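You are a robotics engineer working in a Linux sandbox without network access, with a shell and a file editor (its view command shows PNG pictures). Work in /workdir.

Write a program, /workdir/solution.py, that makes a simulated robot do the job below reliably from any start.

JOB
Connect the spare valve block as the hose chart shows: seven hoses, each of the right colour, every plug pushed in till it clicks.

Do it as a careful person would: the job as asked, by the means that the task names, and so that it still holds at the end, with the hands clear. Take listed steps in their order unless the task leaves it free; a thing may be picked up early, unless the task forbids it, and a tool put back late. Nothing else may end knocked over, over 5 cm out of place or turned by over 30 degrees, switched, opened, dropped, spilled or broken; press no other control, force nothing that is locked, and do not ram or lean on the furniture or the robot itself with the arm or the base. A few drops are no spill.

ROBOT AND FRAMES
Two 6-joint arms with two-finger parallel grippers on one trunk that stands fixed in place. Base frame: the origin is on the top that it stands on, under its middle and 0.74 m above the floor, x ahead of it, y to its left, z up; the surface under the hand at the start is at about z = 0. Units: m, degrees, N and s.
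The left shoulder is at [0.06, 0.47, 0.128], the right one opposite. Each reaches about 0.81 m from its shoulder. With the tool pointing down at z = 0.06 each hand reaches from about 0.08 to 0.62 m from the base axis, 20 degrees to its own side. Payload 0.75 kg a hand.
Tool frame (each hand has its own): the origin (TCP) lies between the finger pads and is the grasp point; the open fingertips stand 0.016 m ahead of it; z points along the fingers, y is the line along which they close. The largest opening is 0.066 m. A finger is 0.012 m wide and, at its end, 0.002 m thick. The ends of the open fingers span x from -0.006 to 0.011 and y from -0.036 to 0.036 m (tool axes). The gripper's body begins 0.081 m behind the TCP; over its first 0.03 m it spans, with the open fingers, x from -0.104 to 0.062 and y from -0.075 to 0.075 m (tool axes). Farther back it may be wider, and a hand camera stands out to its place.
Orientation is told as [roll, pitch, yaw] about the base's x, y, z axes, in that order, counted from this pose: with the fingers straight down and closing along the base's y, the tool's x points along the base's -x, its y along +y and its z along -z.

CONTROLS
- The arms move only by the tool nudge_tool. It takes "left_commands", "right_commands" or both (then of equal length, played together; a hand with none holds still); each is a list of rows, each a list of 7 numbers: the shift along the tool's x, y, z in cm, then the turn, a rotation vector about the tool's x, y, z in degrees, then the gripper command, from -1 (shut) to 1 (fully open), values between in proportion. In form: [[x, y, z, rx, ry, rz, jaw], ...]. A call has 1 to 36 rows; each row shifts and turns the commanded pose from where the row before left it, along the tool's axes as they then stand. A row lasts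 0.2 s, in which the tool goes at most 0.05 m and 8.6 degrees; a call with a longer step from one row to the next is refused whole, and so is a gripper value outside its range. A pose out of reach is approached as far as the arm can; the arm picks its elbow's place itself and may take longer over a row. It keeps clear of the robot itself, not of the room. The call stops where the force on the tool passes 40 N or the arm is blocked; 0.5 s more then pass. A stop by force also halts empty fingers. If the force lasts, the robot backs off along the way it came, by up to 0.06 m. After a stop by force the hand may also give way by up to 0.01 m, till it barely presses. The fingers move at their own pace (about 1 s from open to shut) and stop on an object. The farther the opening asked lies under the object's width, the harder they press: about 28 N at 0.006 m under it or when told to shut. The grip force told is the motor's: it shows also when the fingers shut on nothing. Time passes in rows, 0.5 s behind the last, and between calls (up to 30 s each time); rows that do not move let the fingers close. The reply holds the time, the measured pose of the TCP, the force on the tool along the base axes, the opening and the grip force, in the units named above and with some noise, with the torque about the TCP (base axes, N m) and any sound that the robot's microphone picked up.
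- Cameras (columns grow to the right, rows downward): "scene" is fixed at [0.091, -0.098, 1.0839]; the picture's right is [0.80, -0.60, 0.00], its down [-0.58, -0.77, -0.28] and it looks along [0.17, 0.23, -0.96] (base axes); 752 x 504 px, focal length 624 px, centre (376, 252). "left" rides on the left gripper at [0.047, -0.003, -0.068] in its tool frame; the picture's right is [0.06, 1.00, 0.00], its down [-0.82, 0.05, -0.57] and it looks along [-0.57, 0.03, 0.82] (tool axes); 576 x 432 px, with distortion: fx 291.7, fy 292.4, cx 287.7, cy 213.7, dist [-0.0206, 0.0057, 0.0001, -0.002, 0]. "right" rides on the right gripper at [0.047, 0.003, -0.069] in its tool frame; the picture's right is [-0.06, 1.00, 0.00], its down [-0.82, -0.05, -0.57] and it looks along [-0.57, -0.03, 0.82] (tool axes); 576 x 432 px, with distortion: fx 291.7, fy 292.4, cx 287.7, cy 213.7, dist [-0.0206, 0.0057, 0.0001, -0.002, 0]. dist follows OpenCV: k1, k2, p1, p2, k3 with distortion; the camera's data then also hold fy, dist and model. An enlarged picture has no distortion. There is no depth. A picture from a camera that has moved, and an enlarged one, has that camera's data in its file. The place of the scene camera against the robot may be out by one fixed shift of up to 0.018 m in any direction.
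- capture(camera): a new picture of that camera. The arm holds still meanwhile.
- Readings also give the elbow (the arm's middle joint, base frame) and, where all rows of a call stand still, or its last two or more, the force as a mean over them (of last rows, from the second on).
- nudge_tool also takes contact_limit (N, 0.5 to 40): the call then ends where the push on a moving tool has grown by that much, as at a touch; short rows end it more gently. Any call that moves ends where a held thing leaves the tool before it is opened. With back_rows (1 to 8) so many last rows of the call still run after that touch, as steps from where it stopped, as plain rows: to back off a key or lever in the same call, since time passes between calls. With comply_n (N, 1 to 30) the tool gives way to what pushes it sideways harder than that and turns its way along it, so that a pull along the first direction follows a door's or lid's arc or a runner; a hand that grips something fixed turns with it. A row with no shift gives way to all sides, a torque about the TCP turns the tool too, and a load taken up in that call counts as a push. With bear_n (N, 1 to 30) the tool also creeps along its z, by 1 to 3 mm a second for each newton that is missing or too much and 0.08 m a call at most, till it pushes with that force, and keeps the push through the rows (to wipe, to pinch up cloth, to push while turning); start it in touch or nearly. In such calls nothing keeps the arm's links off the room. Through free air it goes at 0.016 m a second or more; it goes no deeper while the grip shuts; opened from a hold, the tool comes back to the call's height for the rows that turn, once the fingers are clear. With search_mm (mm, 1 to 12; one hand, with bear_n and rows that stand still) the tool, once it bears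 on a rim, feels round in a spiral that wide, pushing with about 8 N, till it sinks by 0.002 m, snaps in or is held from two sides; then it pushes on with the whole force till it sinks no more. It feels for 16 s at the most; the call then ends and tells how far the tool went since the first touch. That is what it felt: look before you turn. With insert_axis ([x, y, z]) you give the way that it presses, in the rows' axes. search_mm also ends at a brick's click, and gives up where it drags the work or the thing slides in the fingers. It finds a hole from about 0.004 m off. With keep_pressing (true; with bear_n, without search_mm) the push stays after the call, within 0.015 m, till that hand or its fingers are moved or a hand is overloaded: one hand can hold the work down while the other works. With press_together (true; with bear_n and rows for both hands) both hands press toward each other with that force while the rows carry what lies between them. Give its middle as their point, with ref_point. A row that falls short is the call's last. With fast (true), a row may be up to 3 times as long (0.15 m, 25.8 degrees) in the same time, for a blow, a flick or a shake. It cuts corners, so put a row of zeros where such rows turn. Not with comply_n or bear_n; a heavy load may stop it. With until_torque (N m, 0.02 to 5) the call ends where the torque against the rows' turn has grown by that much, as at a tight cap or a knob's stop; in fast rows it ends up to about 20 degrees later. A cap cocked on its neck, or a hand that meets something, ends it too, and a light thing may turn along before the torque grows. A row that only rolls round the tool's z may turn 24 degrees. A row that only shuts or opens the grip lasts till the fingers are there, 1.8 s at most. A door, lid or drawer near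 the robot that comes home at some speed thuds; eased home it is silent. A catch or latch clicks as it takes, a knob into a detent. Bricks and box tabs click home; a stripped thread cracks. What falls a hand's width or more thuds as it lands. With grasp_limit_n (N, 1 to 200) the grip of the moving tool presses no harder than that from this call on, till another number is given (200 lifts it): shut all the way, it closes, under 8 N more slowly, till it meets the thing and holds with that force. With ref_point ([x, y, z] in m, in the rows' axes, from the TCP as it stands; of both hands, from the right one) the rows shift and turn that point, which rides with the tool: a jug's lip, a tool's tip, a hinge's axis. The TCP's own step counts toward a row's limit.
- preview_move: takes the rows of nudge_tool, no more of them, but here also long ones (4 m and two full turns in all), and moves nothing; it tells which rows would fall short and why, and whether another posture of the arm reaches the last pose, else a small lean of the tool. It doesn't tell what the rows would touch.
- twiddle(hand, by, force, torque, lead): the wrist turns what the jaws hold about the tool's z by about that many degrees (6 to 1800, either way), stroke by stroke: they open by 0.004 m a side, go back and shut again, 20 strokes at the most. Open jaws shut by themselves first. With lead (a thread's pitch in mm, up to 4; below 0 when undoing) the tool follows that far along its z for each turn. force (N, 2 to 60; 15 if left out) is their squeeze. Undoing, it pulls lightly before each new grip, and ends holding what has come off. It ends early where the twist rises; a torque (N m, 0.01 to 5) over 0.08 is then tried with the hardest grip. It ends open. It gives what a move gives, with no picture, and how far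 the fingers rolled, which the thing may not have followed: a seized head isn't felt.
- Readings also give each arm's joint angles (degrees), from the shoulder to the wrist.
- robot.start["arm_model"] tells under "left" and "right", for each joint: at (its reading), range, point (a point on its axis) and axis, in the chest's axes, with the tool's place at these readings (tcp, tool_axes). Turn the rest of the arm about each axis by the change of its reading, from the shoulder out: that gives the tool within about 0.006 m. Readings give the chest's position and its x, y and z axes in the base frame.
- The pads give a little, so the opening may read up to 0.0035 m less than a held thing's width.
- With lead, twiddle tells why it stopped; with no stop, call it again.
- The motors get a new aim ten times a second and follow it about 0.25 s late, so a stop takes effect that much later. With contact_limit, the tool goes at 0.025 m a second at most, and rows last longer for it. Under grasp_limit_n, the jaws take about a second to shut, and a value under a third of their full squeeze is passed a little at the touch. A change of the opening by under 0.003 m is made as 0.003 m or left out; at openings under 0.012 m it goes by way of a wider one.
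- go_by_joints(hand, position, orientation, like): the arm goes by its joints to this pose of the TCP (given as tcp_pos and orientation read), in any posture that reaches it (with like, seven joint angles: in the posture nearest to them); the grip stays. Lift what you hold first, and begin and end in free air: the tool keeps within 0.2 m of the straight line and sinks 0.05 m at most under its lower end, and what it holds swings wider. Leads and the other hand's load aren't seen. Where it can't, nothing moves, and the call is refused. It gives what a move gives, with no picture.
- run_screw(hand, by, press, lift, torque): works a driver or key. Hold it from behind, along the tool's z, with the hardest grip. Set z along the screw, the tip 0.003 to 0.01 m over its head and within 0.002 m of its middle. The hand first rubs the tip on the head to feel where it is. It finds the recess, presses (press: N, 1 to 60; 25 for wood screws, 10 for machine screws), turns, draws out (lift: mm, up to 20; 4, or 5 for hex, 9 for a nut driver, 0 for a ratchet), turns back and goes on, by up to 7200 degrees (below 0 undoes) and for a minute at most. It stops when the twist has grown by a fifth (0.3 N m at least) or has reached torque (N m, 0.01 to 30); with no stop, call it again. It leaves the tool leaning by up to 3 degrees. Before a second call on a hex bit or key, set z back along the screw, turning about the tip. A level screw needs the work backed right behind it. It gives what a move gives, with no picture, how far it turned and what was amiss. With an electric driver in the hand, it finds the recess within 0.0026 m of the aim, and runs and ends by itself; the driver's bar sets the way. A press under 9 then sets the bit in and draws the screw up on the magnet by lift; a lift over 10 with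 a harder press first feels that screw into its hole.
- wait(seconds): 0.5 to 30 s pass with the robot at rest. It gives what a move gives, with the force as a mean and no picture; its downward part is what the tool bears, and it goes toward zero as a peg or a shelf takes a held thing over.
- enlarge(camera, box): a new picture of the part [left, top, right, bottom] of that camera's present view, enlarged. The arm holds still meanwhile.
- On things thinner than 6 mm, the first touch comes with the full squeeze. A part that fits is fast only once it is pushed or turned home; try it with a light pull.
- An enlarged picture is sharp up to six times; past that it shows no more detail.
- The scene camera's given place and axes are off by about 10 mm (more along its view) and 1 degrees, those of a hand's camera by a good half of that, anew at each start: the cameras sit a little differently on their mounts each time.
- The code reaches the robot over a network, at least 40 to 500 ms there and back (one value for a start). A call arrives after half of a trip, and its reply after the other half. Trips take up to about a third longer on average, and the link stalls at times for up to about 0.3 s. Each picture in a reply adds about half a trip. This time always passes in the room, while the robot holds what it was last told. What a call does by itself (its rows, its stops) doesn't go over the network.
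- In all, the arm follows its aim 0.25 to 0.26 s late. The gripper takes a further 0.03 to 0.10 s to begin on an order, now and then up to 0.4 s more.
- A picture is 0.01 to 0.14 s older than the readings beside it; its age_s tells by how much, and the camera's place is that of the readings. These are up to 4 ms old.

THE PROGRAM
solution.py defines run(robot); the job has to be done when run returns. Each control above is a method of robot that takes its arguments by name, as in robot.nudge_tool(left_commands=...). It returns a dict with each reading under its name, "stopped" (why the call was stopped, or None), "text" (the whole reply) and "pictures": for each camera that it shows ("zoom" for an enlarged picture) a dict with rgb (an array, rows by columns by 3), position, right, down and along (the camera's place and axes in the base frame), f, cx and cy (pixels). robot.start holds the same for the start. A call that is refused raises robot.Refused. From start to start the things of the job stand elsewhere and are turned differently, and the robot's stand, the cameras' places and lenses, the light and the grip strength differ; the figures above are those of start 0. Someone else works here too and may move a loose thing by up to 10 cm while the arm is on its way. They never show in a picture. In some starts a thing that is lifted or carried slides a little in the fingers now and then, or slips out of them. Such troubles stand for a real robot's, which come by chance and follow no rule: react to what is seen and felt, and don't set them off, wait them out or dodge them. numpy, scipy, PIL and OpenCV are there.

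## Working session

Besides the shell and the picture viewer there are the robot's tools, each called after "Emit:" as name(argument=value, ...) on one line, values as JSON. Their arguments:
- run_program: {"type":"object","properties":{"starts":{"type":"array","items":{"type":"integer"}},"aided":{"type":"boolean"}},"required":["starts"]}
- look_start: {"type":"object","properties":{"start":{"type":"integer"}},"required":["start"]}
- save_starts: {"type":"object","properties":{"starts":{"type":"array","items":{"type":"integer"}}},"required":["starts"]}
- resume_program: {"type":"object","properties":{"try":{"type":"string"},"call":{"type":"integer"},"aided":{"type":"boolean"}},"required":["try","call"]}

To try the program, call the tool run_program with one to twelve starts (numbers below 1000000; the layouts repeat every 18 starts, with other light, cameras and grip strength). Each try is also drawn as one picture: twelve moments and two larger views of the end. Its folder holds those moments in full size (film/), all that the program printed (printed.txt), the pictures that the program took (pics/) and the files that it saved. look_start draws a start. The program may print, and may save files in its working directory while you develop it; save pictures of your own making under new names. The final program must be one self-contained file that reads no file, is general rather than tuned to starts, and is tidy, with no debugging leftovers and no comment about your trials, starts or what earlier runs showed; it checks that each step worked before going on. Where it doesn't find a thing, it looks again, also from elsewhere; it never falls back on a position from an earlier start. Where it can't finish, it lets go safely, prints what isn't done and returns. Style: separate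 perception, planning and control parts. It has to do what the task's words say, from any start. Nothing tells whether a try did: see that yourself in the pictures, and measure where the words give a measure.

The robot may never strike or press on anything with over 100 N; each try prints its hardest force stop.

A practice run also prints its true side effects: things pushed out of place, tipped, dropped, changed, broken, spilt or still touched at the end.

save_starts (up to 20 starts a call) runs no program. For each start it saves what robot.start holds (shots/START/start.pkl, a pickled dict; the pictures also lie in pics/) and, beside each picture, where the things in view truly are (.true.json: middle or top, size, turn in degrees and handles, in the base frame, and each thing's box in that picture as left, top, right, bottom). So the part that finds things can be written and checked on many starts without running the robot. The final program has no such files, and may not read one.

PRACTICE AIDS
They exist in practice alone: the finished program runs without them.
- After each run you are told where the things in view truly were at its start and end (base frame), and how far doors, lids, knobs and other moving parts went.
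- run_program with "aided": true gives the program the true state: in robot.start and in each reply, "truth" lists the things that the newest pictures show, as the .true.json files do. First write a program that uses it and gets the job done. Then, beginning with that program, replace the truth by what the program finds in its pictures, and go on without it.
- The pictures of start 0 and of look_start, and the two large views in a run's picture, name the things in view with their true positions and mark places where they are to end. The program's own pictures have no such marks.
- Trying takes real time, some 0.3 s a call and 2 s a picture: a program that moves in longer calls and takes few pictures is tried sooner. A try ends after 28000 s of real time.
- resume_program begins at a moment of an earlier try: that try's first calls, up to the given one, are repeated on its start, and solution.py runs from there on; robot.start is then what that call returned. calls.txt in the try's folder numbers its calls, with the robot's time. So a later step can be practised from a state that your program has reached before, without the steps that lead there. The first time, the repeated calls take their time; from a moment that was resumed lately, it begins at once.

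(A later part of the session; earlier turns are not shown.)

Emit:
run_program(starts=[42,43,44,45,46,47,48,49,50,51,52,53], aided=false)

```text
start 42: the program ran to its end; ended at 1112 s after 904 calls; force stops 10, the hardest at 40 N; side effects: none; picture: runs/039_start42/film.png
truly, at the start (base frame, m): blue air hose middle [0.322, 0.28, 0.004]; hose plug middle [0.186, 0.242, 0.007], turned -74.0 degrees; hose plug middle [0.458, 0.318, 0.007], turned -74.0 degrees; blue air hose middle [0.295, 0.184, 0.004]; hose plug middle [0.154, 0.181, 0.007], turned -89.0 degrees; hose plug middle [0.436, 0.188, 0.007], turned -88.0 degrees; blue air hose middle [0.354, 0.169, 0.004]; hose plug middle [0.214, 0.157, 0.007], turned -82.0 degrees; hose plug middle [0.495, 0.172, 0.007], turned -90.0 degrees; blue air hose middle [0.31, 0.105, 0.004]; hose plug middle [0.17, 0.093, 0.007], turned -85.0 degrees; hose plug middle [0.451, 0.116, 0.007], turned -85.0 degrees; black air hose middle [0.379, -0.212, 0.007]; hose plug middle [0.243, -0.248, 0.007], turned -75.0 degrees; hose plug middle [0.516, -0.177, 0.008], turned -76.0 degrees; black air hose middle [0.432, -0.299, 0.004]
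truly, at the end (base frame, m): blue air hose middle [0.306, -0.007, 0.067]; hose plug middle [0.349, 0.037, 0.034], turned 90.0 degrees; hose plug middle [0.404, -0.031, 0.1], turned -89.0 degrees; blue air hose middle [0.305, -0.059, 0.073]; hose plug middle [0.349, -0.031, 0.034], turned 90.0 degrees; hose plug middle [0.404, -0.065, 0.1], turned -90.0 degrees; blue air hose middle [0.305, 0.016, 0.072]; hose plug middle [0.349, 0.003, 0.034], turned 89.0 degrees; hose plug middle [0.404, 0.037, 0.1], turned -90.0 degrees; blue air hose middle [0.305, -0.033, 0.072]; hose plug middle [0.349, -0.065, 0.034], turned 89.0 degrees; hose plug middle [0.404, 0.003, 0.1], turned -76.0 degrees; black air hose middle [0.305, -0.134, 0.071]; hose plug middle [0.349, -0.099, 0.034], turned 91.0 degrees; hose plug middle [0.404, -0.167, 0.1], turned -92.0 degrees; black air hose middle [0.305, -0.104, 0.073]
Done: 1-C blue, 2-A blue, 3-D blue, 4-B blue, 5-G black, 6-E black, 7-F red.

start 43: the program ran to its end; ended at 1458 s after 1159 calls; force stops 14, the hardest at 40 N; side effects: none; picture: runs/039_start43/film.png
truly, at the start (base frame, m): blue air hose middle [0.36, 0.415, 0.004]; hose plug middle [0.22, 0.4, 0.007], turned -84.0 degrees; hose plug middle [0.5, 0.43, 0.007], turned -84.0 degrees; blue air hose middle [0.52, 0.395, 0.004]; hose plug middle [0.383, 0.361, 0.007], turned -76.0 degrees; hose plug middle [0.657, 0.429, 0.007], turned -76.0 degrees; blue air hose middle [0.397, 0.324, 0.004]; hose plug middle [0.258, 0.343, 0.007], turned -98.0 degrees; hose plug middle [0.537, 0.306, 0.007], turned -98.0 degrees; blue air hose middle [0.352, 0.236, 0.004]; hose plug middle [0.214, 0.21, 0.007], turned -79.0 degrees; hose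 plug middle [0.491, 0.262, 0.007], turned -79.0 degrees; black air hose middle [0.339, -0.083, 0.004]; hose plug middle [0.199, -0.069, 0.007], turned -96.0 degrees; hose plug middle [0.479, -0.099, 0.007], turned -96.0 degrees; black air hose middle [0.406, -0.122, 0.004]
truly, at the end (base frame, m): blue air hose middle [0.355, 0.176, 0.07]; hose plug middle [0.398, 0.187, 0.034], turned 89.0 degrees; hose plug middle [0.454, 0.187, 0.1], turned -90.0 degrees; blue air hose middle [0.355, 0.125, 0.068]; hose plug middle [0.399, 0.153, 0.034], turned 89.0 degrees; hose plug middle [0.454, 0.119, 0.1], turned -89.0 degrees; blue air hose middle [0.354, 0.096, 0.073]; hose plug middle [0.398, 0.119, 0.034], turned 88.0 degrees; hose plug middle [0.454, 0.085, 0.1], turned -90.0 degrees; blue air hose middle [0.354, 0.121, 0.07]; hose plug middle [0.399, 0.085, 0.034], turned 89.0 degrees; hose plug middle [0.453, 0.153, 0.1], turned -92.0 degrees; black air hose middle [0.356, 0.02, 0.07]; hose plug middle [0.399, 0.051, 0.034], turned 91.0 degrees; hose plug middle [0.454, -0.017, 0.1], turned -93.0 degrees; black air hose middle [0.327, 0.091, 0.05]
port E: the plug is not in the port
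port E: no plug was found that the hand can take
port E: no plug was found that the hand can take
port E: no plug was found that the hand can take
port E: no plug was found that the hand can take
port G: the plug did not click home
port E: no plug was found that the hand can take
port E: no plug was found that the hand can take
port E: no plug was found that the hand can take
port E: no plug was found that the hand can take
port E: no plug was found that the hand can take
port E: no plug was found that the hand can take
port E: no plug was found that the hand can take
port E: no plug was found that the hand can take
port E: no plug was found that the hand can take
port E: no plug was found that the hand can take
port E: no plug was found that the hand can take
port E: no plug was found that the hand can take
port E: no plug was found that the hand can take
port E: no plug was found that the hand can take
port E: no plug was found that the hand can take
Not done: no plug is home in port E.

start 44: the program ran to its end; ended at 1485 s after 965 calls; force stops 14, the hardest at 40 N; side effects: none; picture: runs/039_start44/film.png
truly, at the start (base frame, m): blue air hose middle [0.453, 0.32, 0.004]; hose plug middle [0.313, 0.309, 0.007], turned -85.0 degrees; hose plug middle [0.594, 0.331, 0.007], turned -85.0 degrees; blue air hose middle [0.444, 0.271, 0.004]; hose plug middle [0.305, 0.25, 0.007], turned -81.0 degrees; hose plug middle [0.584, 0.293, 0.007], turned -81.0 degrees; blue air hose middle [0.409, 0.199, 0.004]; hose plug middle [0.268, 0.193, 0.007], turned -88.0 degrees; hose plug middle [0.55, 0.204, 0.007], turned -88.0 degrees; blue air hose middle [0.393, 0.145, 0.004]; hose plug middle [0.252, 0.146, 0.007], turned -90.0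 degrees; hose plug middle [0.534, 0.144, 0.007], turned -91.0 degrees; black air hose middle [0.462, -0.162, 0.042]; hose plug middle [0.341, -0.104, 0.025], turned 92.0 degrees; hose plug middle [0.587, -0.215, 0.009], turned 44.0 degrees; black air hose middle [0.37, -0.197, 0.006]
truly, at the end (base frame, m): blue air hose middle [0.356, 0.042, 0.066]; hose plug middle [0.399, 0.087, 0.034], turned 90.0 degrees; hose plug middle [0.454, 0.019, 0.1], turned -90.0 degrees; blue air hose middle [0.354, 0.066, 0.072]; hose plug middle [0.399, 0.053, 0.034], turned 89.0 degrees; hose plug middle [0.454, 0.087, 0.1], turned -91.0 degrees; blue air hose middle [0.355, -0.01, 0.071]; hose plug middle [0.399, 0.019, 0.034], turned 90.0 degrees; hose plug middle [0.454, -0.015, 0.1], turned -89.0 degrees; blue air hose middle [0.356, 0.017, 0.07]; hose plug middle [0.398, -0.014, 0.034], turned 88.0 degrees; hose plug middle [0.454, 0.053, 0.1], turned -90.0 degrees; black air hose middle [0.355, -0.054, 0.077]; hose plug middle [0.399, -0.083, 0.034], turned -89.0 degrees; hose plug middle [0.453, -0.048, 0.1], turned 89.0 degrees; black air hose middle [0.355, -0.087, 0.073]
Done: 1-C blue, 2-A blue, 3-D blue, 4-B blue, 5-G black, 6-E black, 7-F red.

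start 45: the program ran to its end; ended at 1237 s after 868 calls; force stops 9, the hardest at 40 N; side effects: none; picture: runs/039_start45/film.png
truly, at the start (base frame, m): blue air hose middle [0.507, 0.316, 0.004]; hose plug middle [0.371, 0.356, 0.007], turned -107.0 degrees; hose plug middle [0.642, 0.276, 0.007], turned -107.0 degrees; blue air hose middle [0.409, 0.248, 0.004]; hose plug middle [0.268, 0.243, 0.007], turned -88.0 degrees; hose plug middle [0.55, 0.253, 0.007], turned -88.0 degrees; blue air hose middle [0.503, 0.174, 0.004]; hose plug middle [0.364, 0.156, 0.007], turned -85.0 degrees; hose plug middle [0.641, 0.204, 0.007], turned -75.0 degrees; blue air hose middle [0.404, 0.13, 0.004]; hose plug middle [0.265, 0.109, 0.007], turned -84.0 degrees; hose plug middle [0.542, 0.159, 0.007], turned -76.0 degrees; black air hose middle [0.382, -0.16, 0.004]; hose plug middle [0.243, -0.14, 0.007], turned -98.0 degrees; hose plug middle [0.522, -0.18, 0.007], turned -98.0 degrees; black air hose middle [0.405, -0.221, 0.004]
truly, at the end (base frame, m): blue air hose middle [0.354, 0.066, 0.072]; hose plug middle [0.399, 0.053, 0.034], turned 89.0 degrees; hose plug middle [0.454, 0.087, 0.1], turned -91.0 degrees; blue air hose middle [0.355, -0.008, 0.074]; hose plug middle [0.399, 0.019, 0.034], turned 90.0 degrees; hose plug middle [0.454, -0.015, 0.1], turned -90.0 degrees; blue air hose middle [0.356, 0.043, 0.067]; hose plug middle [0.399, 0.087, 0.034], turned 90.0 degrees; hose plug middle [0.453, 0.019, 0.1], turned -90.0 degrees; blue air hose middle [0.355, 0.017, 0.071]; hose plug middle [0.399, -0.015, 0.034], turned 89.0 degrees; hose plug middle [0.454, 0.053, 0.1], turned -89.0 degrees; black air hose middle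 [0.355, -0.084, 0.07]; hose plug middle [0.399, -0.049, 0.034], turned 91.0 degrees; hose plug middle [0.454, -0.117, 0.1], turned -91.0 degrees; black air hose middle [0.356, -0.052, 0.071]
Done: 1-C blue, 2-A blue, 3-D blue, 4-B blue, 5-G black, 6-E black, 7-F red.

start 46: the program ran to its end; ended at 1209 s after 877 calls; force stops 11, the hardest at 40 N; side effects: none; picture: runs/039_start46/film.png
truly, at the start (base frame, m): blue air hose middle [0.376, 0.277, 0.004]; hose plug middle [0.239, 0.242, 0.007], turned -76.0 degrees; hose plug middle [0.513, 0.311, 0.007], turned -76.0 degrees; blue air hose middle [0.29, 0.171, 0.004]; hose plug middle [0.155, 0.129, 0.007], turned -72.0 degrees; hose plug middle [0.424, 0.214, 0.007], turned -72.0 degrees; blue air hose middle [0.518, 0.166, 0.004]; hose plug middle [0.38, 0.133, 0.007], turned -77.0 degrees; hose plug middle [0.655, 0.198, 0.007], turned -77.0 degrees; blue air hose middle [0.392, 0.098, 0.004]; hose plug middle [0.252, 0.083, 0.007], turned -84.0 degrees; hose plug middle [0.532, 0.114, 0.007], turned -84.0 degrees; black air hose middle [0.376, -0.201, 0.004]; hose plug middle [0.241, -0.16, 0.007], turned -107.0 degrees; hose plug middle [0.511, -0.243, 0.007], turned -107.0 degrees; black air hose middle [0.312, -0.231, 0.004]
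truly, at the end (base frame, m): blue air hose middle [0.356, -0.008, 0.066]; hose plug middle [0.398, 0.037, 0.034], turned 90.0 degrees; hose plug middle [0.454, -0.031, 0.1], turned -89.0 degrees; blue air hose middle [0.355, -0.06, 0.071]; hose plug middle [0.398, -0.031, 0.034], turned 89.0 degrees; hose plug middle [0.454, -0.065, 0.1], turned -88.0 degrees; blue air hose middle [0.354, 0.015, 0.071]; hose plug middle [0.399, 0.003, 0.034], turned 89.0 degrees; hose plug middle [0.454, 0.037, 0.1], turned -90.0 degrees; blue air hose middle [0.356, -0.034, 0.069]; hose plug middle [0.399, -0.065, 0.034], turned 88.0 degrees; hose plug middle [0.454, 0.003, 0.1], turned -89.0 degrees; black air hose middle [0.355, -0.134, 0.07]; hose plug middle [0.399, -0.099, 0.034], turned 91.0 degrees; hose plug middle [0.454, -0.167, 0.1], turned -91.0 degrees; black air hose middle [0.354, -0.105, 0.074]
Done: 1-C blue, 2-A blue, 3-D blue, 4-B blue, 5-G black, 6-E black, 7-F red.

start 47: the program ran to its end; ended at 1136 s after 874 calls; force stops 15, the hardest at 40 N; side effects: none; picture: runs/039_start47/film.png
truly, at the start (base frame, m): blue air hose middle [0.433, 0.348, 0.004]; hose plug middle [0.293, 0.358, 0.007], turned -94.0 degrees; hose plug middle [0.574, 0.337, 0.007], turned -94.0 degrees; blue air hose middle [0.463, 0.26, 0.004]; hose plug middle [0.322, 0.246, 0.007], turned -84.0 degrees; hose plug middle [0.603, 0.273, 0.007], turned -85.0 degrees; blue air hose middle [0.421, 0.219, 0.004]; hose plug middle [0.281, 0.205, 0.007], turned -84.0 degrees; hose plug middle [0.561, 0.233, 0.007], turned -84.0 degrees; blue air hose middle [0.338, 0.157, 0.004]; hose plug middle [0.197, 0.146, 0.007], turned -86.0 degrees;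 hose plug middle [0.478, 0.168, 0.007], turned -86.0 degrees; black air hose middle [0.309, -0.174, 0.004]; hose plug middle [0.17, -0.145, 0.007], turned -102.0 degrees; hose plug middle [0.447, -0.203, 0.007], turned -102.0 degrees; black air hose middle [0.479, -0.236, 0.004]
truly, at the end (base frame, m): blue air hose middle [0.356, 0.043, 0.067]; hose plug middle [0.399, 0.087, 0.034], turned 90.0 degrees; hose plug middle [0.454, 0.019, 0.1], turned -89.0 degrees; blue air hose middle [0.355, 0.064, 0.072]; hose plug middle [0.399, 0.053, 0.034], turned 89.0 degrees; hose plug middle [0.454, 0.087, 0.1], turned -90.0 degrees; blue air hose middle [0.355, -0.008, 0.072]; hose plug middle [0.399, 0.019, 0.034], turned 89.0 degrees; hose plug middle [0.454, -0.015, 0.1], turned -90.0 degrees; blue air hose middle [0.355, 0.017, 0.07]; hose plug middle [0.398, -0.015, 0.034], turned 89.0 degrees; hose plug middle [0.454, 0.053, 0.1], turned -90.0 degrees; black air hose middle [0.354, -0.084, 0.071]; hose plug middle [0.398, -0.049, 0.034], turned 92.0 degrees; hose plug middle [0.454, -0.117, 0.1], turned -91.0 degrees; black air hose middle [0.355, -0.054, 0.071]
Done: 1-C blue, 2-A blue, 3-D blue, 4-B blue, 5-G black, 6-E black, 7-F red.

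start 48: the program ran to its end; ended at 1183 s after 862 calls; force stops 12, the hardest at 40 N; side effects: none; picture: runs/039_start48/film.png
truly, at the start (base frame, m): blue air hose middle [0.32, 0.312, 0.004]; hose plug middle [0.193, 0.25, 0.007], turned -64.0 degrees; hose plug middle [0.447, 0.373, 0.007], turned -64.0 degrees; blue air hose middle [0.471, 0.266, 0.004]; hose plug middle [0.33, 0.265, 0.007], turned -90.0 degrees; hose plug middle [0.612, 0.266, 0.007], turned -90.0 degrees; blue air hose middle [0.426, 0.213, 0.004]; hose plug middle [0.285, 0.213, 0.007], turned -90.0 degrees; hose plug middle [0.567, 0.213, 0.007], turned -90.0 degrees; blue air hose middle [0.366, 0.182, 0.004]; hose plug middle [0.227, 0.206, 0.007], turned -100.0 degrees; hose plug middle [0.505, 0.158, 0.007], turned -100.0 degrees; black air hose middle [0.351, -0.178, 0.006]; hose plug middle [0.226, -0.114, 0.007], turned -119.0 degrees; hose plug middle [0.477, -0.243, 0.007], turned -115.0 degrees; black air hose middle [0.396, -0.182, 0.004]
truly, at the end (base frame, m): blue air hose middle [0.356, 0.042, 0.067]; hose plug middle [0.399, 0.087, 0.034], turned 90.0 degrees; hose plug middle [0.454, 0.019, 0.1], turned -90.0 degrees; blue air hose middle [0.354, 0.066, 0.071]; hose plug middle [0.399, 0.053, 0.034], turned 88.0 degrees; hose plug middle [0.454, 0.087, 0.1], turned -91.0 degrees; blue air hose middle [0.355, -0.008, 0.073]; hose plug middle [0.399, 0.019, 0.034], turned 89.0 degrees; hose plug middle [0.454, -0.015, 0.1], turned -89.0 degrees; blue air hose middle [0.355, 0.017, 0.072]; hose plug middle [0.399, -0.015, 0.034], turned 89.0 degrees; hose plug middle [0.454, 0.053, 0.1], turned -89.0 degrees; black air hose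 middle [0.354, -0.087, 0.071]; hose plug middle [0.399, -0.049, 0.034], turned 90.0 degrees; hose plug middle [0.453, -0.117, 0.1], turned 89.0 degrees; black air hose middle [0.356, -0.053, 0.07]
Done: 1-C blue, 2-A blue, 3-D blue, 4-B blue, 5-G black, 6-E black, 7-F red.

start 49: the program ran to its end; ended at 1427 s after 949 calls; force stops 14, the hardest at 40 N; side effects: none; picture: runs/039_start49/film.png
truly, at the start (base frame, m): blue air hose middle [0.344, 0.263, 0.004]; hose plug middle [0.203, 0.256, 0.007], turned -87.0 degrees; hose plug middle [0.485, 0.27, 0.007], turned -87.0 degrees; blue air hose middle [0.505, 0.253, 0.004]; hose plug middle [0.366, 0.23, 0.007], turned -81.0 degrees; hose plug middle [0.645, 0.275, 0.007], turned -81.0 degrees; blue air hose middle [0.431, 0.227, 0.004]; hose plug middle [0.291, 0.21, 0.007], turned -83.0 degrees; hose plug middle [0.571, 0.244, 0.007], turned -83.0 degrees; blue air hose middle [0.352, 0.179, 0.004]; hose plug middle [0.211, 0.179, 0.007], turned -90.0 degrees; hose plug middle [0.493, 0.179, 0.007], turned -90.0 degrees; black air hose middle [0.333, -0.152, 0.004]; hose plug middle [0.199, -0.11, 0.007], turned -107.0 degrees; hose plug middle [0.468, -0.195, 0.007], turned -107.0 degrees; black air hose middle [0.348, -0.234, 0.004]
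truly, at the end (base frame, m): blue air hose middle [0.356, 0.042, 0.069]; hose plug middle [0.454, 0.019, 0.1], turned -89.0 degrees; blue air hose middle [0.354, 0.068, 0.073]; hose plug middle [0.398, 0.053, 0.034], turned 89.0 degrees; hose plug middle [0.454, 0.087, 0.1], turned -90.0 degrees; blue air hose middle [0.355, -0.008, 0.075]; hose plug middle [0.399, 0.019, 0.034], turned 89.0 degrees; hose plug middle [0.454, -0.015, 0.1], turned -88.0 degrees; blue air hose middle [0.355, 0.018, 0.072]; hose plug middle [0.399, -0.015, 0.034], turned 89.0 degrees; hose plug middle [0.453, 0.053, 0.1], turned -89.0 degrees; black air hose middle [0.355, -0.084, 0.069]; hose plug middle [0.399, -0.049, 0.034], turned 91.0 degrees; hose plug middle [0.454, -0.117, 0.1], turned -83.0 degrees; black air hose middle [0.356, -0.053, 0.069]; hose plug middle [0.399, -0.083, 0.034], turned 90.0 degrees
port A: stopped in row 5 (left hand): the held thing left the tool; the commanded pose is now the measured one
Done: 1-C blue, 2-A blue, 3-D blue, 4-B blue, 5-G black, 6-E black, 7-F red.

start 50: the program ran to its end; ended at 1125 s after 837 calls; force stops 7, the hardest at 40 N; side effects: none; picture: runs/039_start50/film.png
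truly, at the start (base frame, m): blue air hose middle [0.524, 0.232, 0.004]; hose plug middle [0.383, 0.228, 0.007], turned -88.0 degrees; hose plug middle [0.665, 0.236, 0.007], turned -88.0 degrees; blue air hose middle [0.394, 0.266, 0.004]; hose plug middle [0.253, 0.266, 0.007], turned -90.0 degrees; hose plug middle [0.535, 0.265, 0.007], turned -90.0 degrees; blue air hose middle [0.356, 0.207, 0.004]; hose plug middle [0.215, 0.211, 0.007], turned -92.0 degrees; hose plug middle [0.497, 0.203, 0.007], turned -92.0 degrees; blue air hose middle [0.316, 0.142, 0.004]; hose plug middle [0.175, 0.135, 0.007], turned -87.0 degrees; hose plug middle [0.457, 0.149, 0.007], turned -87.0 degrees; black air hose middle [0.382, -0.176, 0.004]; hose plug middle [0.242, -0.167, 0.007], turned -94.0 degrees; hose plug middle [0.523, -0.186, 0.007], turned -94.0 degrees; black air hose middle [0.391, -0.245, 0.004]
truly, at the end (base frame, m): blue air hose middle [0.354, 0.065, 0.071]; hose plug middle [0.398, 0.053, 0.034], turned 89.0 degrees; hose plug middle [0.453, 0.087, 0.1], turned -90.0 degrees; blue air hose middle [0.356, 0.043, 0.067]; hose plug middle [0.399, 0.087, 0.034], turned 90.0 degrees; hose plug middle [0.454, 0.019, 0.1], turned -90.0 degrees; blue air hose middle [0.355, -0.009, 0.072]; hose plug middle [0.399, 0.019, 0.034], turned 90.0 degrees; hose plug middle [0.454, -0.015, 0.1], turned -90.0 degrees; blue air hose middle [0.355, 0.018, 0.07]; hose plug middle [0.399, -0.014, 0.034], turned 88.0 degrees; hose plug middle [0.454, 0.053, 0.1], turned -90.0 degrees; black air hose middle [0.354, -0.084, 0.07]; hose plug middle [0.399, -0.049, 0.034], turned 92.0 degrees; hose plug middle [0.453, -0.117, 0.1], turned -92.0 degrees; black air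 hose middle [0.356, -0.052, 0.069]
Done: 1-C blue, 2-A blue, 3-D blue, 4-B blue, 5-G black, 6-E black, 7-F red.

start 51: the program ran to its end; ended at 3346 s after 2016 calls; force stops 7, the hardest at 40 N; side effects: none; picture: runs/039_start51/film.png
truly, at the start (base frame, m): blue air hose middle [0.524, 0.337, 0.004]; hose plug middle [0.395, 0.28, 0.007], turned -66.0 degrees; hose plug middle [0.652, 0.395, 0.007], turned -66.0 degrees; blue air hose middle [0.429, 0.263, 0.004]; hose plug middle [0.288, 0.267, 0.007], turned -92.0 degrees; hose plug middle [0.57, 0.258, 0.007], turned -92.0 degrees; blue air hose middle [0.347, 0.18, 0.004]; hose plug middle [0.206, 0.167, 0.007], turned -85.0 degrees; hose plug middle [0.487, 0.192, 0.007], turned -85.0 degrees; blue air hose middle [0.406, 0.142, 0.004]; hose plug middle [0.265, 0.144, 0.007], turned -91.0 degrees; hose plug middle [0.547, 0.139, 0.007], turned -91.0 degrees; black air hose middle [0.388, -0.183, 0.004]; hose plug middle [0.247, -0.176, 0.007], turned -93.0 degrees; hose plug middle [0.529, -0.191, 0.007], turned -93.0 degrees; black air hose middle [0.388, -0.29, 0.016]
truly, at the end (base frame, m): blue air hose middle [0.524, 0.337, 0.004]; hose plug middle [0.395, 0.28, 0.007], turned -66.0 degrees; hose plug middle [0.652, 0.395, 0.007], turned -66.0 degrees; blue air hose middle [0.426, 0.267, 0.004]; hose plug middle [0.287, 0.286, 0.007], turned -101.0 degrees; blue air hose middle [0.26, 0.022, 0.016]; hose plug middle [0.399, 0.019, 0.034], turned 92.0 degrees; hose plug middle [0.12, 0.024, 0.007], turned 93.0 degrees; blue air hose middle [0.259, -0.011, 0.015]; hose plug middle [0.399, -0.015, 0.034], turned 91.0 degrees; hose plug middle [0.12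, 0.002, 0.007], turned 83.0 degrees; black air hose middle [0.355, -0.086, 0.071]; hose plug middle [0.399, -0.049, 0.034], turned 91.0 degrees; hose plug middle [0.454, -0.117, 0.1], turned -90.0 degrees; black air hose middle [0.356, -0.052, 0.071]; hose plug middle [0.399, -0.083, 0.034], turned 90.0 degrees
n
port B: the plug is no longer where it was seen
port D: the plug is no longer where it was seen
port D: the plug is no longer where it was seen
port D: the plug is no longer where it was seen
port D: the plug is no longer where it was seen
port D: the plug is no longer where it was seen
port B: the plug is no longer where it was seen
port B: the plug is no longer where it was seen
port B: the plug is no longer where it was seen
port B: the plug is no longer where it was seen
port B: the plug is no longer where it was seen
port 2: the hand has no room to take hold
port 2: the plug is no longer where it was seen
port 2: the plug is no longer where it was seen
port 2: the fingers did not get down to the table
port 2: the fingers did not get down to the table
port 1: the hand has no room to take hold
port 1: the fingers did not get down to the table
port 1: the plug is no longer where it was seen
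port 1: the fingers did not get down to the table
port 1: the fingers did not get down to the table
port 2: the hand has no room to take hold
port 2: the fingers did not get down to the table
port 2: the plug is no longer where it was seen
port 2: the fingers did not get down to the table
port 2: the fingers did not get down to the table
port 1: the hand has no room to take hold
port 1: the fingers did not get down to the table
port 1: the plug is no longer where it was seen
port 1: the fingers did not get down to the table
port 1: the fingers did not get down to the table
port D: the plug is no longer where it was seen
port D: the plug is no longer where it was seen
port D: the plug is no longer where it was seen
port D: the plug is no longer where it was seen
port D: the plug is no longer where it was seen
port B: the plug is no longer where it was seen
port B: the plug is no longer where it was seen
port B: the plug is no longer where it was seen
port B: the plug is no longer where it was seen
port B: the plug is no longer where it was seen
port D: the plug is no longer where it was seen
port D: the plug is no longer where it was seen
port D: the plug is no longer where it was seen
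port D: the plug is no longer where it was seen
port D: the plug is no longer where it was seen
port B: the plug is no longer where it was seen
port B: the plug is no longer where it was seen
port B: the plug is no longer where it was seen
port B: the plug is no longer where it was seen
port B: the plug is no longer where it was seen
Not done: no plug is home in port 1, 2, A, B, C, D.

start 52: the program ran to its end; ended at 1656 s after 1085 calls; force stops 11, the hardest at 40 N; side effects: none; picture: runs/039_start52/film.png
truly, at the start (base frame, m): blue air hose middle [0.288, 0.302, 0.004]; hose plug middle [0.148, 0.318, 0.007], turned -96.0 degrees; hose plug middle [0.428, 0.286, 0.007], turned -97.0 degrees; blue air hose middle [0.335, 0.182, 0.008]; hose plug middle [0.195, 0.196, 0.007], turned -97.0 degrees; hose plug middle [0.476, 0.174, 0.008], turned -91.0 degrees; blue air hose middle [0.417, 0.182, 0.006]; hose plug middle [0.291, 0.118, 0.008], turned -63.0 degrees; hose plug middle [0.542, 0.246, 0.007], turned -63.0 degrees; blue air hose middle [0.39, 0.151, 0.004]; hose plug middle [0.25, 0.133, 0.007], turned -83.0 degrees; hose plug middle [0.529, 0.17, 0.007], turned -82.0 degrees; black air hose middle [0.376, -0.182, 0.004]; hose plug middle [0.236, -0.172, 0.007], turned -95.0 degrees; hose plug middle [0.517, -0.194, 0.007], turned -95.0 degrees; black air hose middle [0.407, -0.234, 0.004]
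truly, at the end (base frame, m): blue air hose middle [0.358, 0.055, 0.071]; hose plug middle [0.399, 0.053, 0.034], turned 90.0 degrees; hose plug middle [0.454, 0.087, 0.1], turned -88.0 degrees; blue air hose middle [0.355, -0.009, 0.072]; hose plug middle [0.399, 0.019, 0.034], turned 90.0 degrees; hose plug middle [0.454, -0.015, 0.1], turned -89.0 degrees; blue air hose middle [0.355, 0.045, 0.072]; hose plug middle [0.399, 0.087, 0.034], turned 90.0 degrees; hose plug middle [0.454, 0.019, 0.101], turned -90.0 degrees; blue air hose middle [0.355, 0.017, 0.069]; hose plug middle [0.399, -0.015, 0.034], turned 89.0 degrees; hose plug middle [0.454, 0.053, 0.1], turned -88.0 degrees; black air hose middle [0.355, -0.084, 0.069]; hose plug middle [0.399, -0.049, 0.034], turned 91.0 degrees; hose plug middle [0.454, -0.117, 0.1], turned -90.0 degrees; black air hose middle [0.356, -0.053, 0.069]
port 1: the plug is no longer where it was seen
port 1: the plug is no longer where it was seen
port 1: the plug's outline was not found
port 1: the fingers did not get down to the table
port 1: the plug is no longer where it was seen
port 1: the hand has no room to take hold
port 1: the fingers did not get down to the table
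port 1: the plug is no longer where it was seen
port 1: the hand has no room to take hold
port 1: the fingers did not get down to the table
port C: stopped in row 9 (left hand): the held thing left the tool; the commanded pose is now the measured one
Done: 1-C blue, 2-A blue, 3-D blue, 4-B blue, 5-G black, 6-E black, 7-F red.

start 53: the program ran to its end; ended at 1925 s after 1280 calls; force stops 7, the hardest at 40 N; side effects: none; picture: runs/039_start53/film.png
truly, at the start (base frame, m): blue air hose middle [0.499, 0.307, 0.004]; hose plug middle [0.358, 0.299, 0.007], turned -86.0 degrees; hose plug middle [0.64, 0.316, 0.007], turned -87.0 degrees; blue air hose middle [0.408, 0.267, 0.004]; hose plug middle [0.267, 0.264, 0.007], turned -89.0 degrees; hose plug middle [0.549, 0.271, 0.007], turned -89.0 degrees; blue air hose middle [0.478, 0.216, 0.004]; hose plug middle [0.34, 0.187, 0.007], turned -78.0 degrees; hose plug middle [0.616, 0.244, 0.007], turned -78.0 degrees; blue air hose middle [0.396, 0.132, 0.004]; hose plug middle [0.256, 0.115, 0.007], turned -83.0 degrees; hose plug middle [0.536, 0.149, 0.007], turned -83.0 degrees; black air hose middle [0.349, -0.197, 0.004]; hose plug middle [0.209, -0.209, 0.007], turned -85.0 degrees; hose plug middle [0.49, -0.185, 0.007], turned -85.0 degrees; black air hose middle [0.488, -0.241, 0.004]
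truly, at the end (base frame, m): blue air hose middle [0.356, 0.041, 0.064]; hose plug middle [0.454, 0.018, 0.1], turned -88.0 degrees; blue air hose middle [0.261, 0.073, 0.015]; hose plug middle [0.399, 0.053, 0.034], turned 89.0 degrees; hose plug middle [0.126, 0.111, 0.007], turned 72.0 degrees; blue air hose middle [0.355, -0.012, 0.064]; hose plug middle [0.399, 0.019, 0.034], turned 90.0 degrees; hose plug middle [0.454, -0.015, 0.1], turned -89.0 degrees; blue air hose middle [0.26, -0.001, 0.017]; hose plug middle [0.399, -0.015, 0.034], turned 89.0 degrees; hose plug middle [0.122, 0.024, 0.007], turned 78.0 degrees; black air hose middle [0.355, -0.085, 0.07]; hose plug middle [0.399, -0.049, 0.034], turned 91.0 degrees; hose plug middle [0.454, -0.117, 0.1], turned -91.0 degrees; black air hose middle [0.355, -0.054, 0.072]; hose plug middle [0.399, -0.083, 0.034], turned 90.0 degrees
port C: the plug's outline was not found at the port
port B: the plug is no longer where it was seen
port B: the plug is no longer where it was seen
port B: the plug is no longer where it was seen
port B: the plug is no longer where it was seen
port B: the plug is no longer where it was seen
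port A: the plug is no longer where it was seen
port A: the plug is no longer where it was seen
port A: the plug is no longer where it was seen
port A: the plug is no longer where it was seen
port A: the plug is no longer where it was seen
port B: the plug is no longer where it was seen
port B: the plug is no longer where it was seen
port B: the plug is no longer where it was seen
port B: the plug is no longer where it was seen
port B: the plug is no longer where it was seen
port A: the plug is no longer where it was seen
port A: the plug is no longer where it was seen
port A: the plug is no longer where it was seen
port A: the plug is no longer where it was seen
port A: the plug is no longer where it was seen
port B: the plug is no longer where it was seen
port B: the plug is no longer where it was seen
port B: the plug is no longer where it was seen
port B: the plug is no longer where it was seen
port B: the plug is no longer where it was seen
port A: the plug is no longer where it was seen
port A: the plug is no longer where it was seen
port A: the plug is no longer where it was seen
port A: the plug's outline was not found
port A: the plug is no longer where it was seen
port B: the plug is no longer where it was seen
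port B: the plug is no longer where it was seen
port B: the plug is no longer where it was seen
port B: the plug is no longer where it was seen
port B: the plug is no longer where it was seen
port A: the plug is no longer where it was seen
port A: the plug is no longer where it was seen
port A: the plug is no longer where it was seen
port A: the plug is no longer where it was seen
port A: the plug is no longer where it was seen
Not done: no plug is home in port A, B.
```

```bash
cd /workdir; for s in 43 51 52 53; do ls runs/039_start$s; ls runs/039_start$s/pics | wc -l; done; head -30 runs/039_start51/printed.txt; head -60 runs/039_start51/calls.txt | cut -c1-160; ls runs/039_start51/pics | head -20; cat dev/mont.py
```

```text
calls.txt
film
film.png
pics
printed.txt
solution.py
492
calls.txt
film
film.png
pics
printed.txt
solution.py
1328
calls.txt
film
film.png
pics
printed.txt
solution.py
476
calls.txt
film
film.png
pics
printed.txt
solution.py
720
port 3: the plug has clicked and goes no deeper, but it is not seen at its full depth
port 2: the plug is no longer where it was seen
port 2: the plug is no longer where it was seen
port 2: the plug is no longer where it was seen
port 2: the plug is no longer where it was seen
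port 2: the plug is no longer where it was seen
port 1: the fingers did not get down to the table
port 1: the fingers did not get down to the table
port 1: the plug is no longer where it was seen
port 1: the plug is no longer where it was seen
port 1: the fingers did not get down to the table
port 2: the fingers did not get down to the table
port 2: the plug is no longer where it was seen
port 2: the plug is no longer where it was seen
port 2: the fingers did not get down to the table
port 2: the fingers did not get down to the table
port 1: the hand has no room to take hold
port 1: the plug is no longer where it was seen
port 1: the plug is no longer where it was seen
port 1: the fingers did not get down to the table
port 1: the fingers did not get down to the table
port G: stopped in row 5 (right hand): the held thing left the tool; the commanded pose is now the measured one
port D: the plug is no longer where it was seen
port D: the plug is no longer where it was seen
port D: the plug is no longer where it was seen
port D: the plug is no longer where it was seen
port D: the plug is no longer where it was seen
port B: the plug is no longer where it was seen
port B: the plug is no longer where it was seen
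port B: the plug is no longer where it was seen
1 2.6 s nudge_tool
2 5.3 s nudge_tool
3 5.5 s capture
4 7.9 s nudge_tool
5 8.1 s capture
6 10.7 s nudge_tool
7 10.9 s capture
8 13.3 s nudge_tool
9 13.4 s capture
10 16.2 s nudge_tool
11 16.3 s capture
12 19.8 s nudge_tool
13 19.9 s capture
14 23.0 s nudge_tool
15 25.8 s nudge_tool
16 26.0 s capture
17 28.7 s nudge_tool
18 28.8 s capture
19 31.6 s nudge_tool
20 31.7 s capture
21 34.5 s nudge_tool
22 34.7 s capture
23 37.5 s nudge_tool
24 37.7 s capture
25 43.4 s nudge_tool
26 43.5 s capture
27 46.0 s nudge_tool
28 46.2 s capture
29 51.4 s nudge_tool
30 51.5 s capture
31 51.8 s enlarge
32 55.3 s nudge_tool
33 55.5 s enlarge
34 57.8 s nudge_tool
35 58.9 s nudge_tool
36 60.0 s nudge_tool
37 61.0 s nudge_tool
38 62.1 s nudge_tool
39 63.2 s nudge_tool
40 64.2 s nudge_tool
41 65.1 s nudge_tool
42 73.0 s nudge_tool
43 75.0 s nudge_tool
44 76.9 s nudge_tool
45 78.4 s nudge_tool
46 78.5 s enlarge
47 80.1 s nudge_tool
48 81.2 s nudge_tool
49 82.2 s nudge_tool
50 83.3 s nudge_tool
51 84.4 s nudge_tool
52 85.4 s nudge_tool
53 86.5 s nudge_tool
54 87.5 s nudge_tool
55 88.6 s nudge_tool
56 89.7 s nudge_tool
57 90.7 s nudge_tool
58 91.8 s nudge_tool
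59 92.8 s nudge_tool
60 93.9 s nudge_tool
000_left.json
000_left.png
000_right.json
000_right.png
000_scene.json
000_scene.png
004_right.json
004_right.png
006_right.json
006_right.png
009_right.json
009_right.png
011_right.json
011_right.png
014_right.json
014_right.png
016_right.json
016_right.png
020_left.json
020_left.png
import sys, cv2, numpy as np, os
def mont(files,out,cols=2,w=None,flip=False,label=True):
    ims=[]
    for f in files:
        im=cv2.imread(f) if isinstance(f,str) else f
        if flip: im=np.ascontiguousarray(im[::-1,::-1])
        if w: im=cv2.resize(im,(w,int(im.shape[0]*w/im.shape[1])),interpolation=cv2.INTER_AREA if w<im.shape[1] else cv2.INTER_CUBIC)
        if label and isinstance(f,str): cv2.putText(im,os.path.basename(f)[:-4],(4,16),0,0.5,(0,255,0),1)
        ims.append(im)
    W=max(i.shape[1] for i in ims)
    rows=[]
    for k in range(0,len(ims),cols):
        r=ims[k:k+cols];H=max(i.shape[0] for i in r)
        c=np.zeros((H,W*cols,3),np.uint8)
        for j,i in enumerate(r): c[:i.shape[0],j*W:j*W+i.shape[1]]=i
        rows.append(c)
    cv2.imwrite(out,np.vstack(rows))
if __name__=='__main__':
    import argparse
    a=argparse.ArgumentParser();a.add_argument('f',nargs='+');a.add_argument('-o',default='/workdir/v/a.png');a.add_argument('-c',type=int,default=2);a.add_argument('-w',type=int);a.add_argument('-r',action='store_true')
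    a=a.parse_args();mont(a.f,a.o,a.c,a.w,a.r)
```

View /workdir/runs/039_start51/film.png

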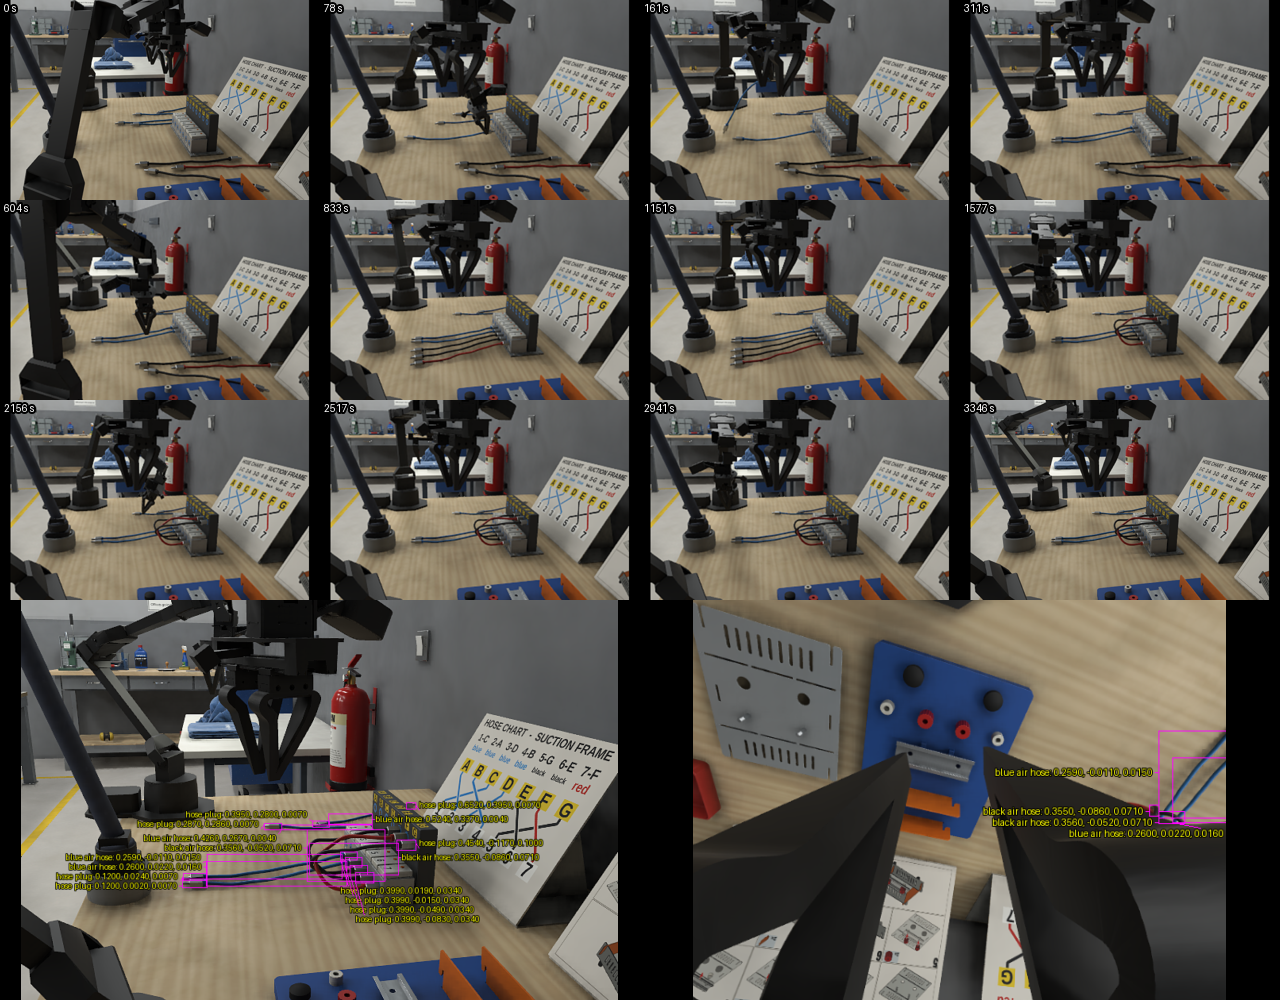

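```bash
cd /workdir && ls runs/039_start51/pics/*.png | sed 's/.*\///' | sed -n 18,75p | tr '\n' ' '; echo; cat runs/039_start51/pics/020_left.json; echo; awk '$4!="nudge_tool"' runs/039_start51/calls.txt | sed -n 14,60p | tr '\n' ';'
```

```text
039_zoom.png 041_zoom.png 058_zoom.png 075_zoom.png 079_zoom.png 096_zoom.png 1010_zoom.png 1013_zoom.png 1031_zoom.png 1035_zoom.png 1054_zoom.png 1070_zoom.png 1075_left.png 1077_left.png 1079_left.png 1083_left.png 1085_left.png 1087_left.png 1089_left.png 1091_left.png 1094_left.png 1098_left.png 1100_left.png 1102_left.png 1104_left.png 1106_left.png 1108_left.png 110_zoom.png 1112_left.png 1114_left.png 1116_left.png 1118_left.png 1120_left.png 1122_left.png 1126_left.png 1128_left.png 1130_left.png 1132_left.png 1134_left.png 1136_left.png 1140_left.png 1142_left.png 1145_left.png 1149_left.png 1151_left.png 1153_left.png 1155_left.png 1157_left.png 1159_left.png 115_left.png 1163_left.png 1165_left.png 1167_left.png 1169_left.png 1171_left.png 1173_left.png 1177_left.png 1179_left.png 
{"position": [0.163, 0.1281, 0.1665], "right": [0.3396, 0.9396, -0.0429], "down": [0.0929, 0.0119, 0.9956], "along": [0.936, -0.3421, -0.0832], "f": 291.7, "cx": 287.7, "cy": 213.7, "fy": 292.4, "dist": [-0.0206, 0.0057, 0.0001, -0.002, 0], "model": "radial", "age_s": 0.107}
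30 51.5 s capture;31 51.8 s enlarge;33 55.5 s enlarge;46 78.5 s enlarge;61 94.1 s enlarge;64 97.1 s enlarge;79 112.8 s enlarge;91 125.0 s enlarge;95 132.5 s capture;97 135.2 s capture;99 140.1 s capture;100 140.4 s enlarge;102 144.2 s enlarge;115 166.8 s enlarge;131 183.5 s enlarge;134 186.6 s enlarge;150 203.4 s enlarge;165 220.4 s enlarge;184 241.6 s enlarge;188 249.2 s capture;190 251.8 s capture;192 254.7 s capture;194 260.0 s capture;198 266.9 s capture;200 269.6 s capture;202 272.5 s capture;204 277.7 s capture;208 284.7 s capture;210 287.3 s capture;212 290.3 s capture;214 293.8 s capture;216 296.8 s capture;218 299.4 s capture;220 304.6 s capture;224 310.7 s capture;226 313.4 s capture;228 316.4 s capture;230 320.0 s capture;232 323.0 s capture;234 325.7 s capture;236 330.2 s capture;238 334.2 s capture;240 340.8 s capture;244 347.7 s capture;246 350.3 s capture;248 353.4 s capture;250 357.2 s capture;
```

```bash
cd /workdir && ls runs/039_start51/pics/*.png | sed 's/.*\///' | sort -n | sed -n 14,70p | tr '\n' ' '; cd runs/039_start51/pics; F=$(ls *.png | sort -n | sed -n '16,18p;36,44p'); python /workdir/dev/mont.py $F -c 3 -w 440
```

```text
030_left.png 033_left.png 035_left.png 038_left.png 039_zoom.png 041_zoom.png 058_zoom.png 075_zoom.png 079_zoom.png 096_zoom.png 110_zoom.png 115_left.png 118_left.png 120_left.png 121_zoom.png 124_zoom.png 139_zoom.png 157_zoom.png 160_zoom.png 178_zoom.png 194_zoom.png 215_zoom.png 220_left.png 222_left.png 224_left.png 226_left.png 231_left.png 233_left.png 235_left.png 238_left.png 242_left.png 244_left.png 246_left.png 249_left.png 251_left.png 253_left.png 255_left.png 260_left.png 262_left.png 264_left.png 266_left.png 268_left.png 270_left.png 273_left.png 275_left.png 277_left.png 282_left.png 284_left.png 286_left.png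 288_left.png 290_left.png 292_left.png 295_left.png 297_left.png 299_left.png 303_left.png 305_left.png 
```

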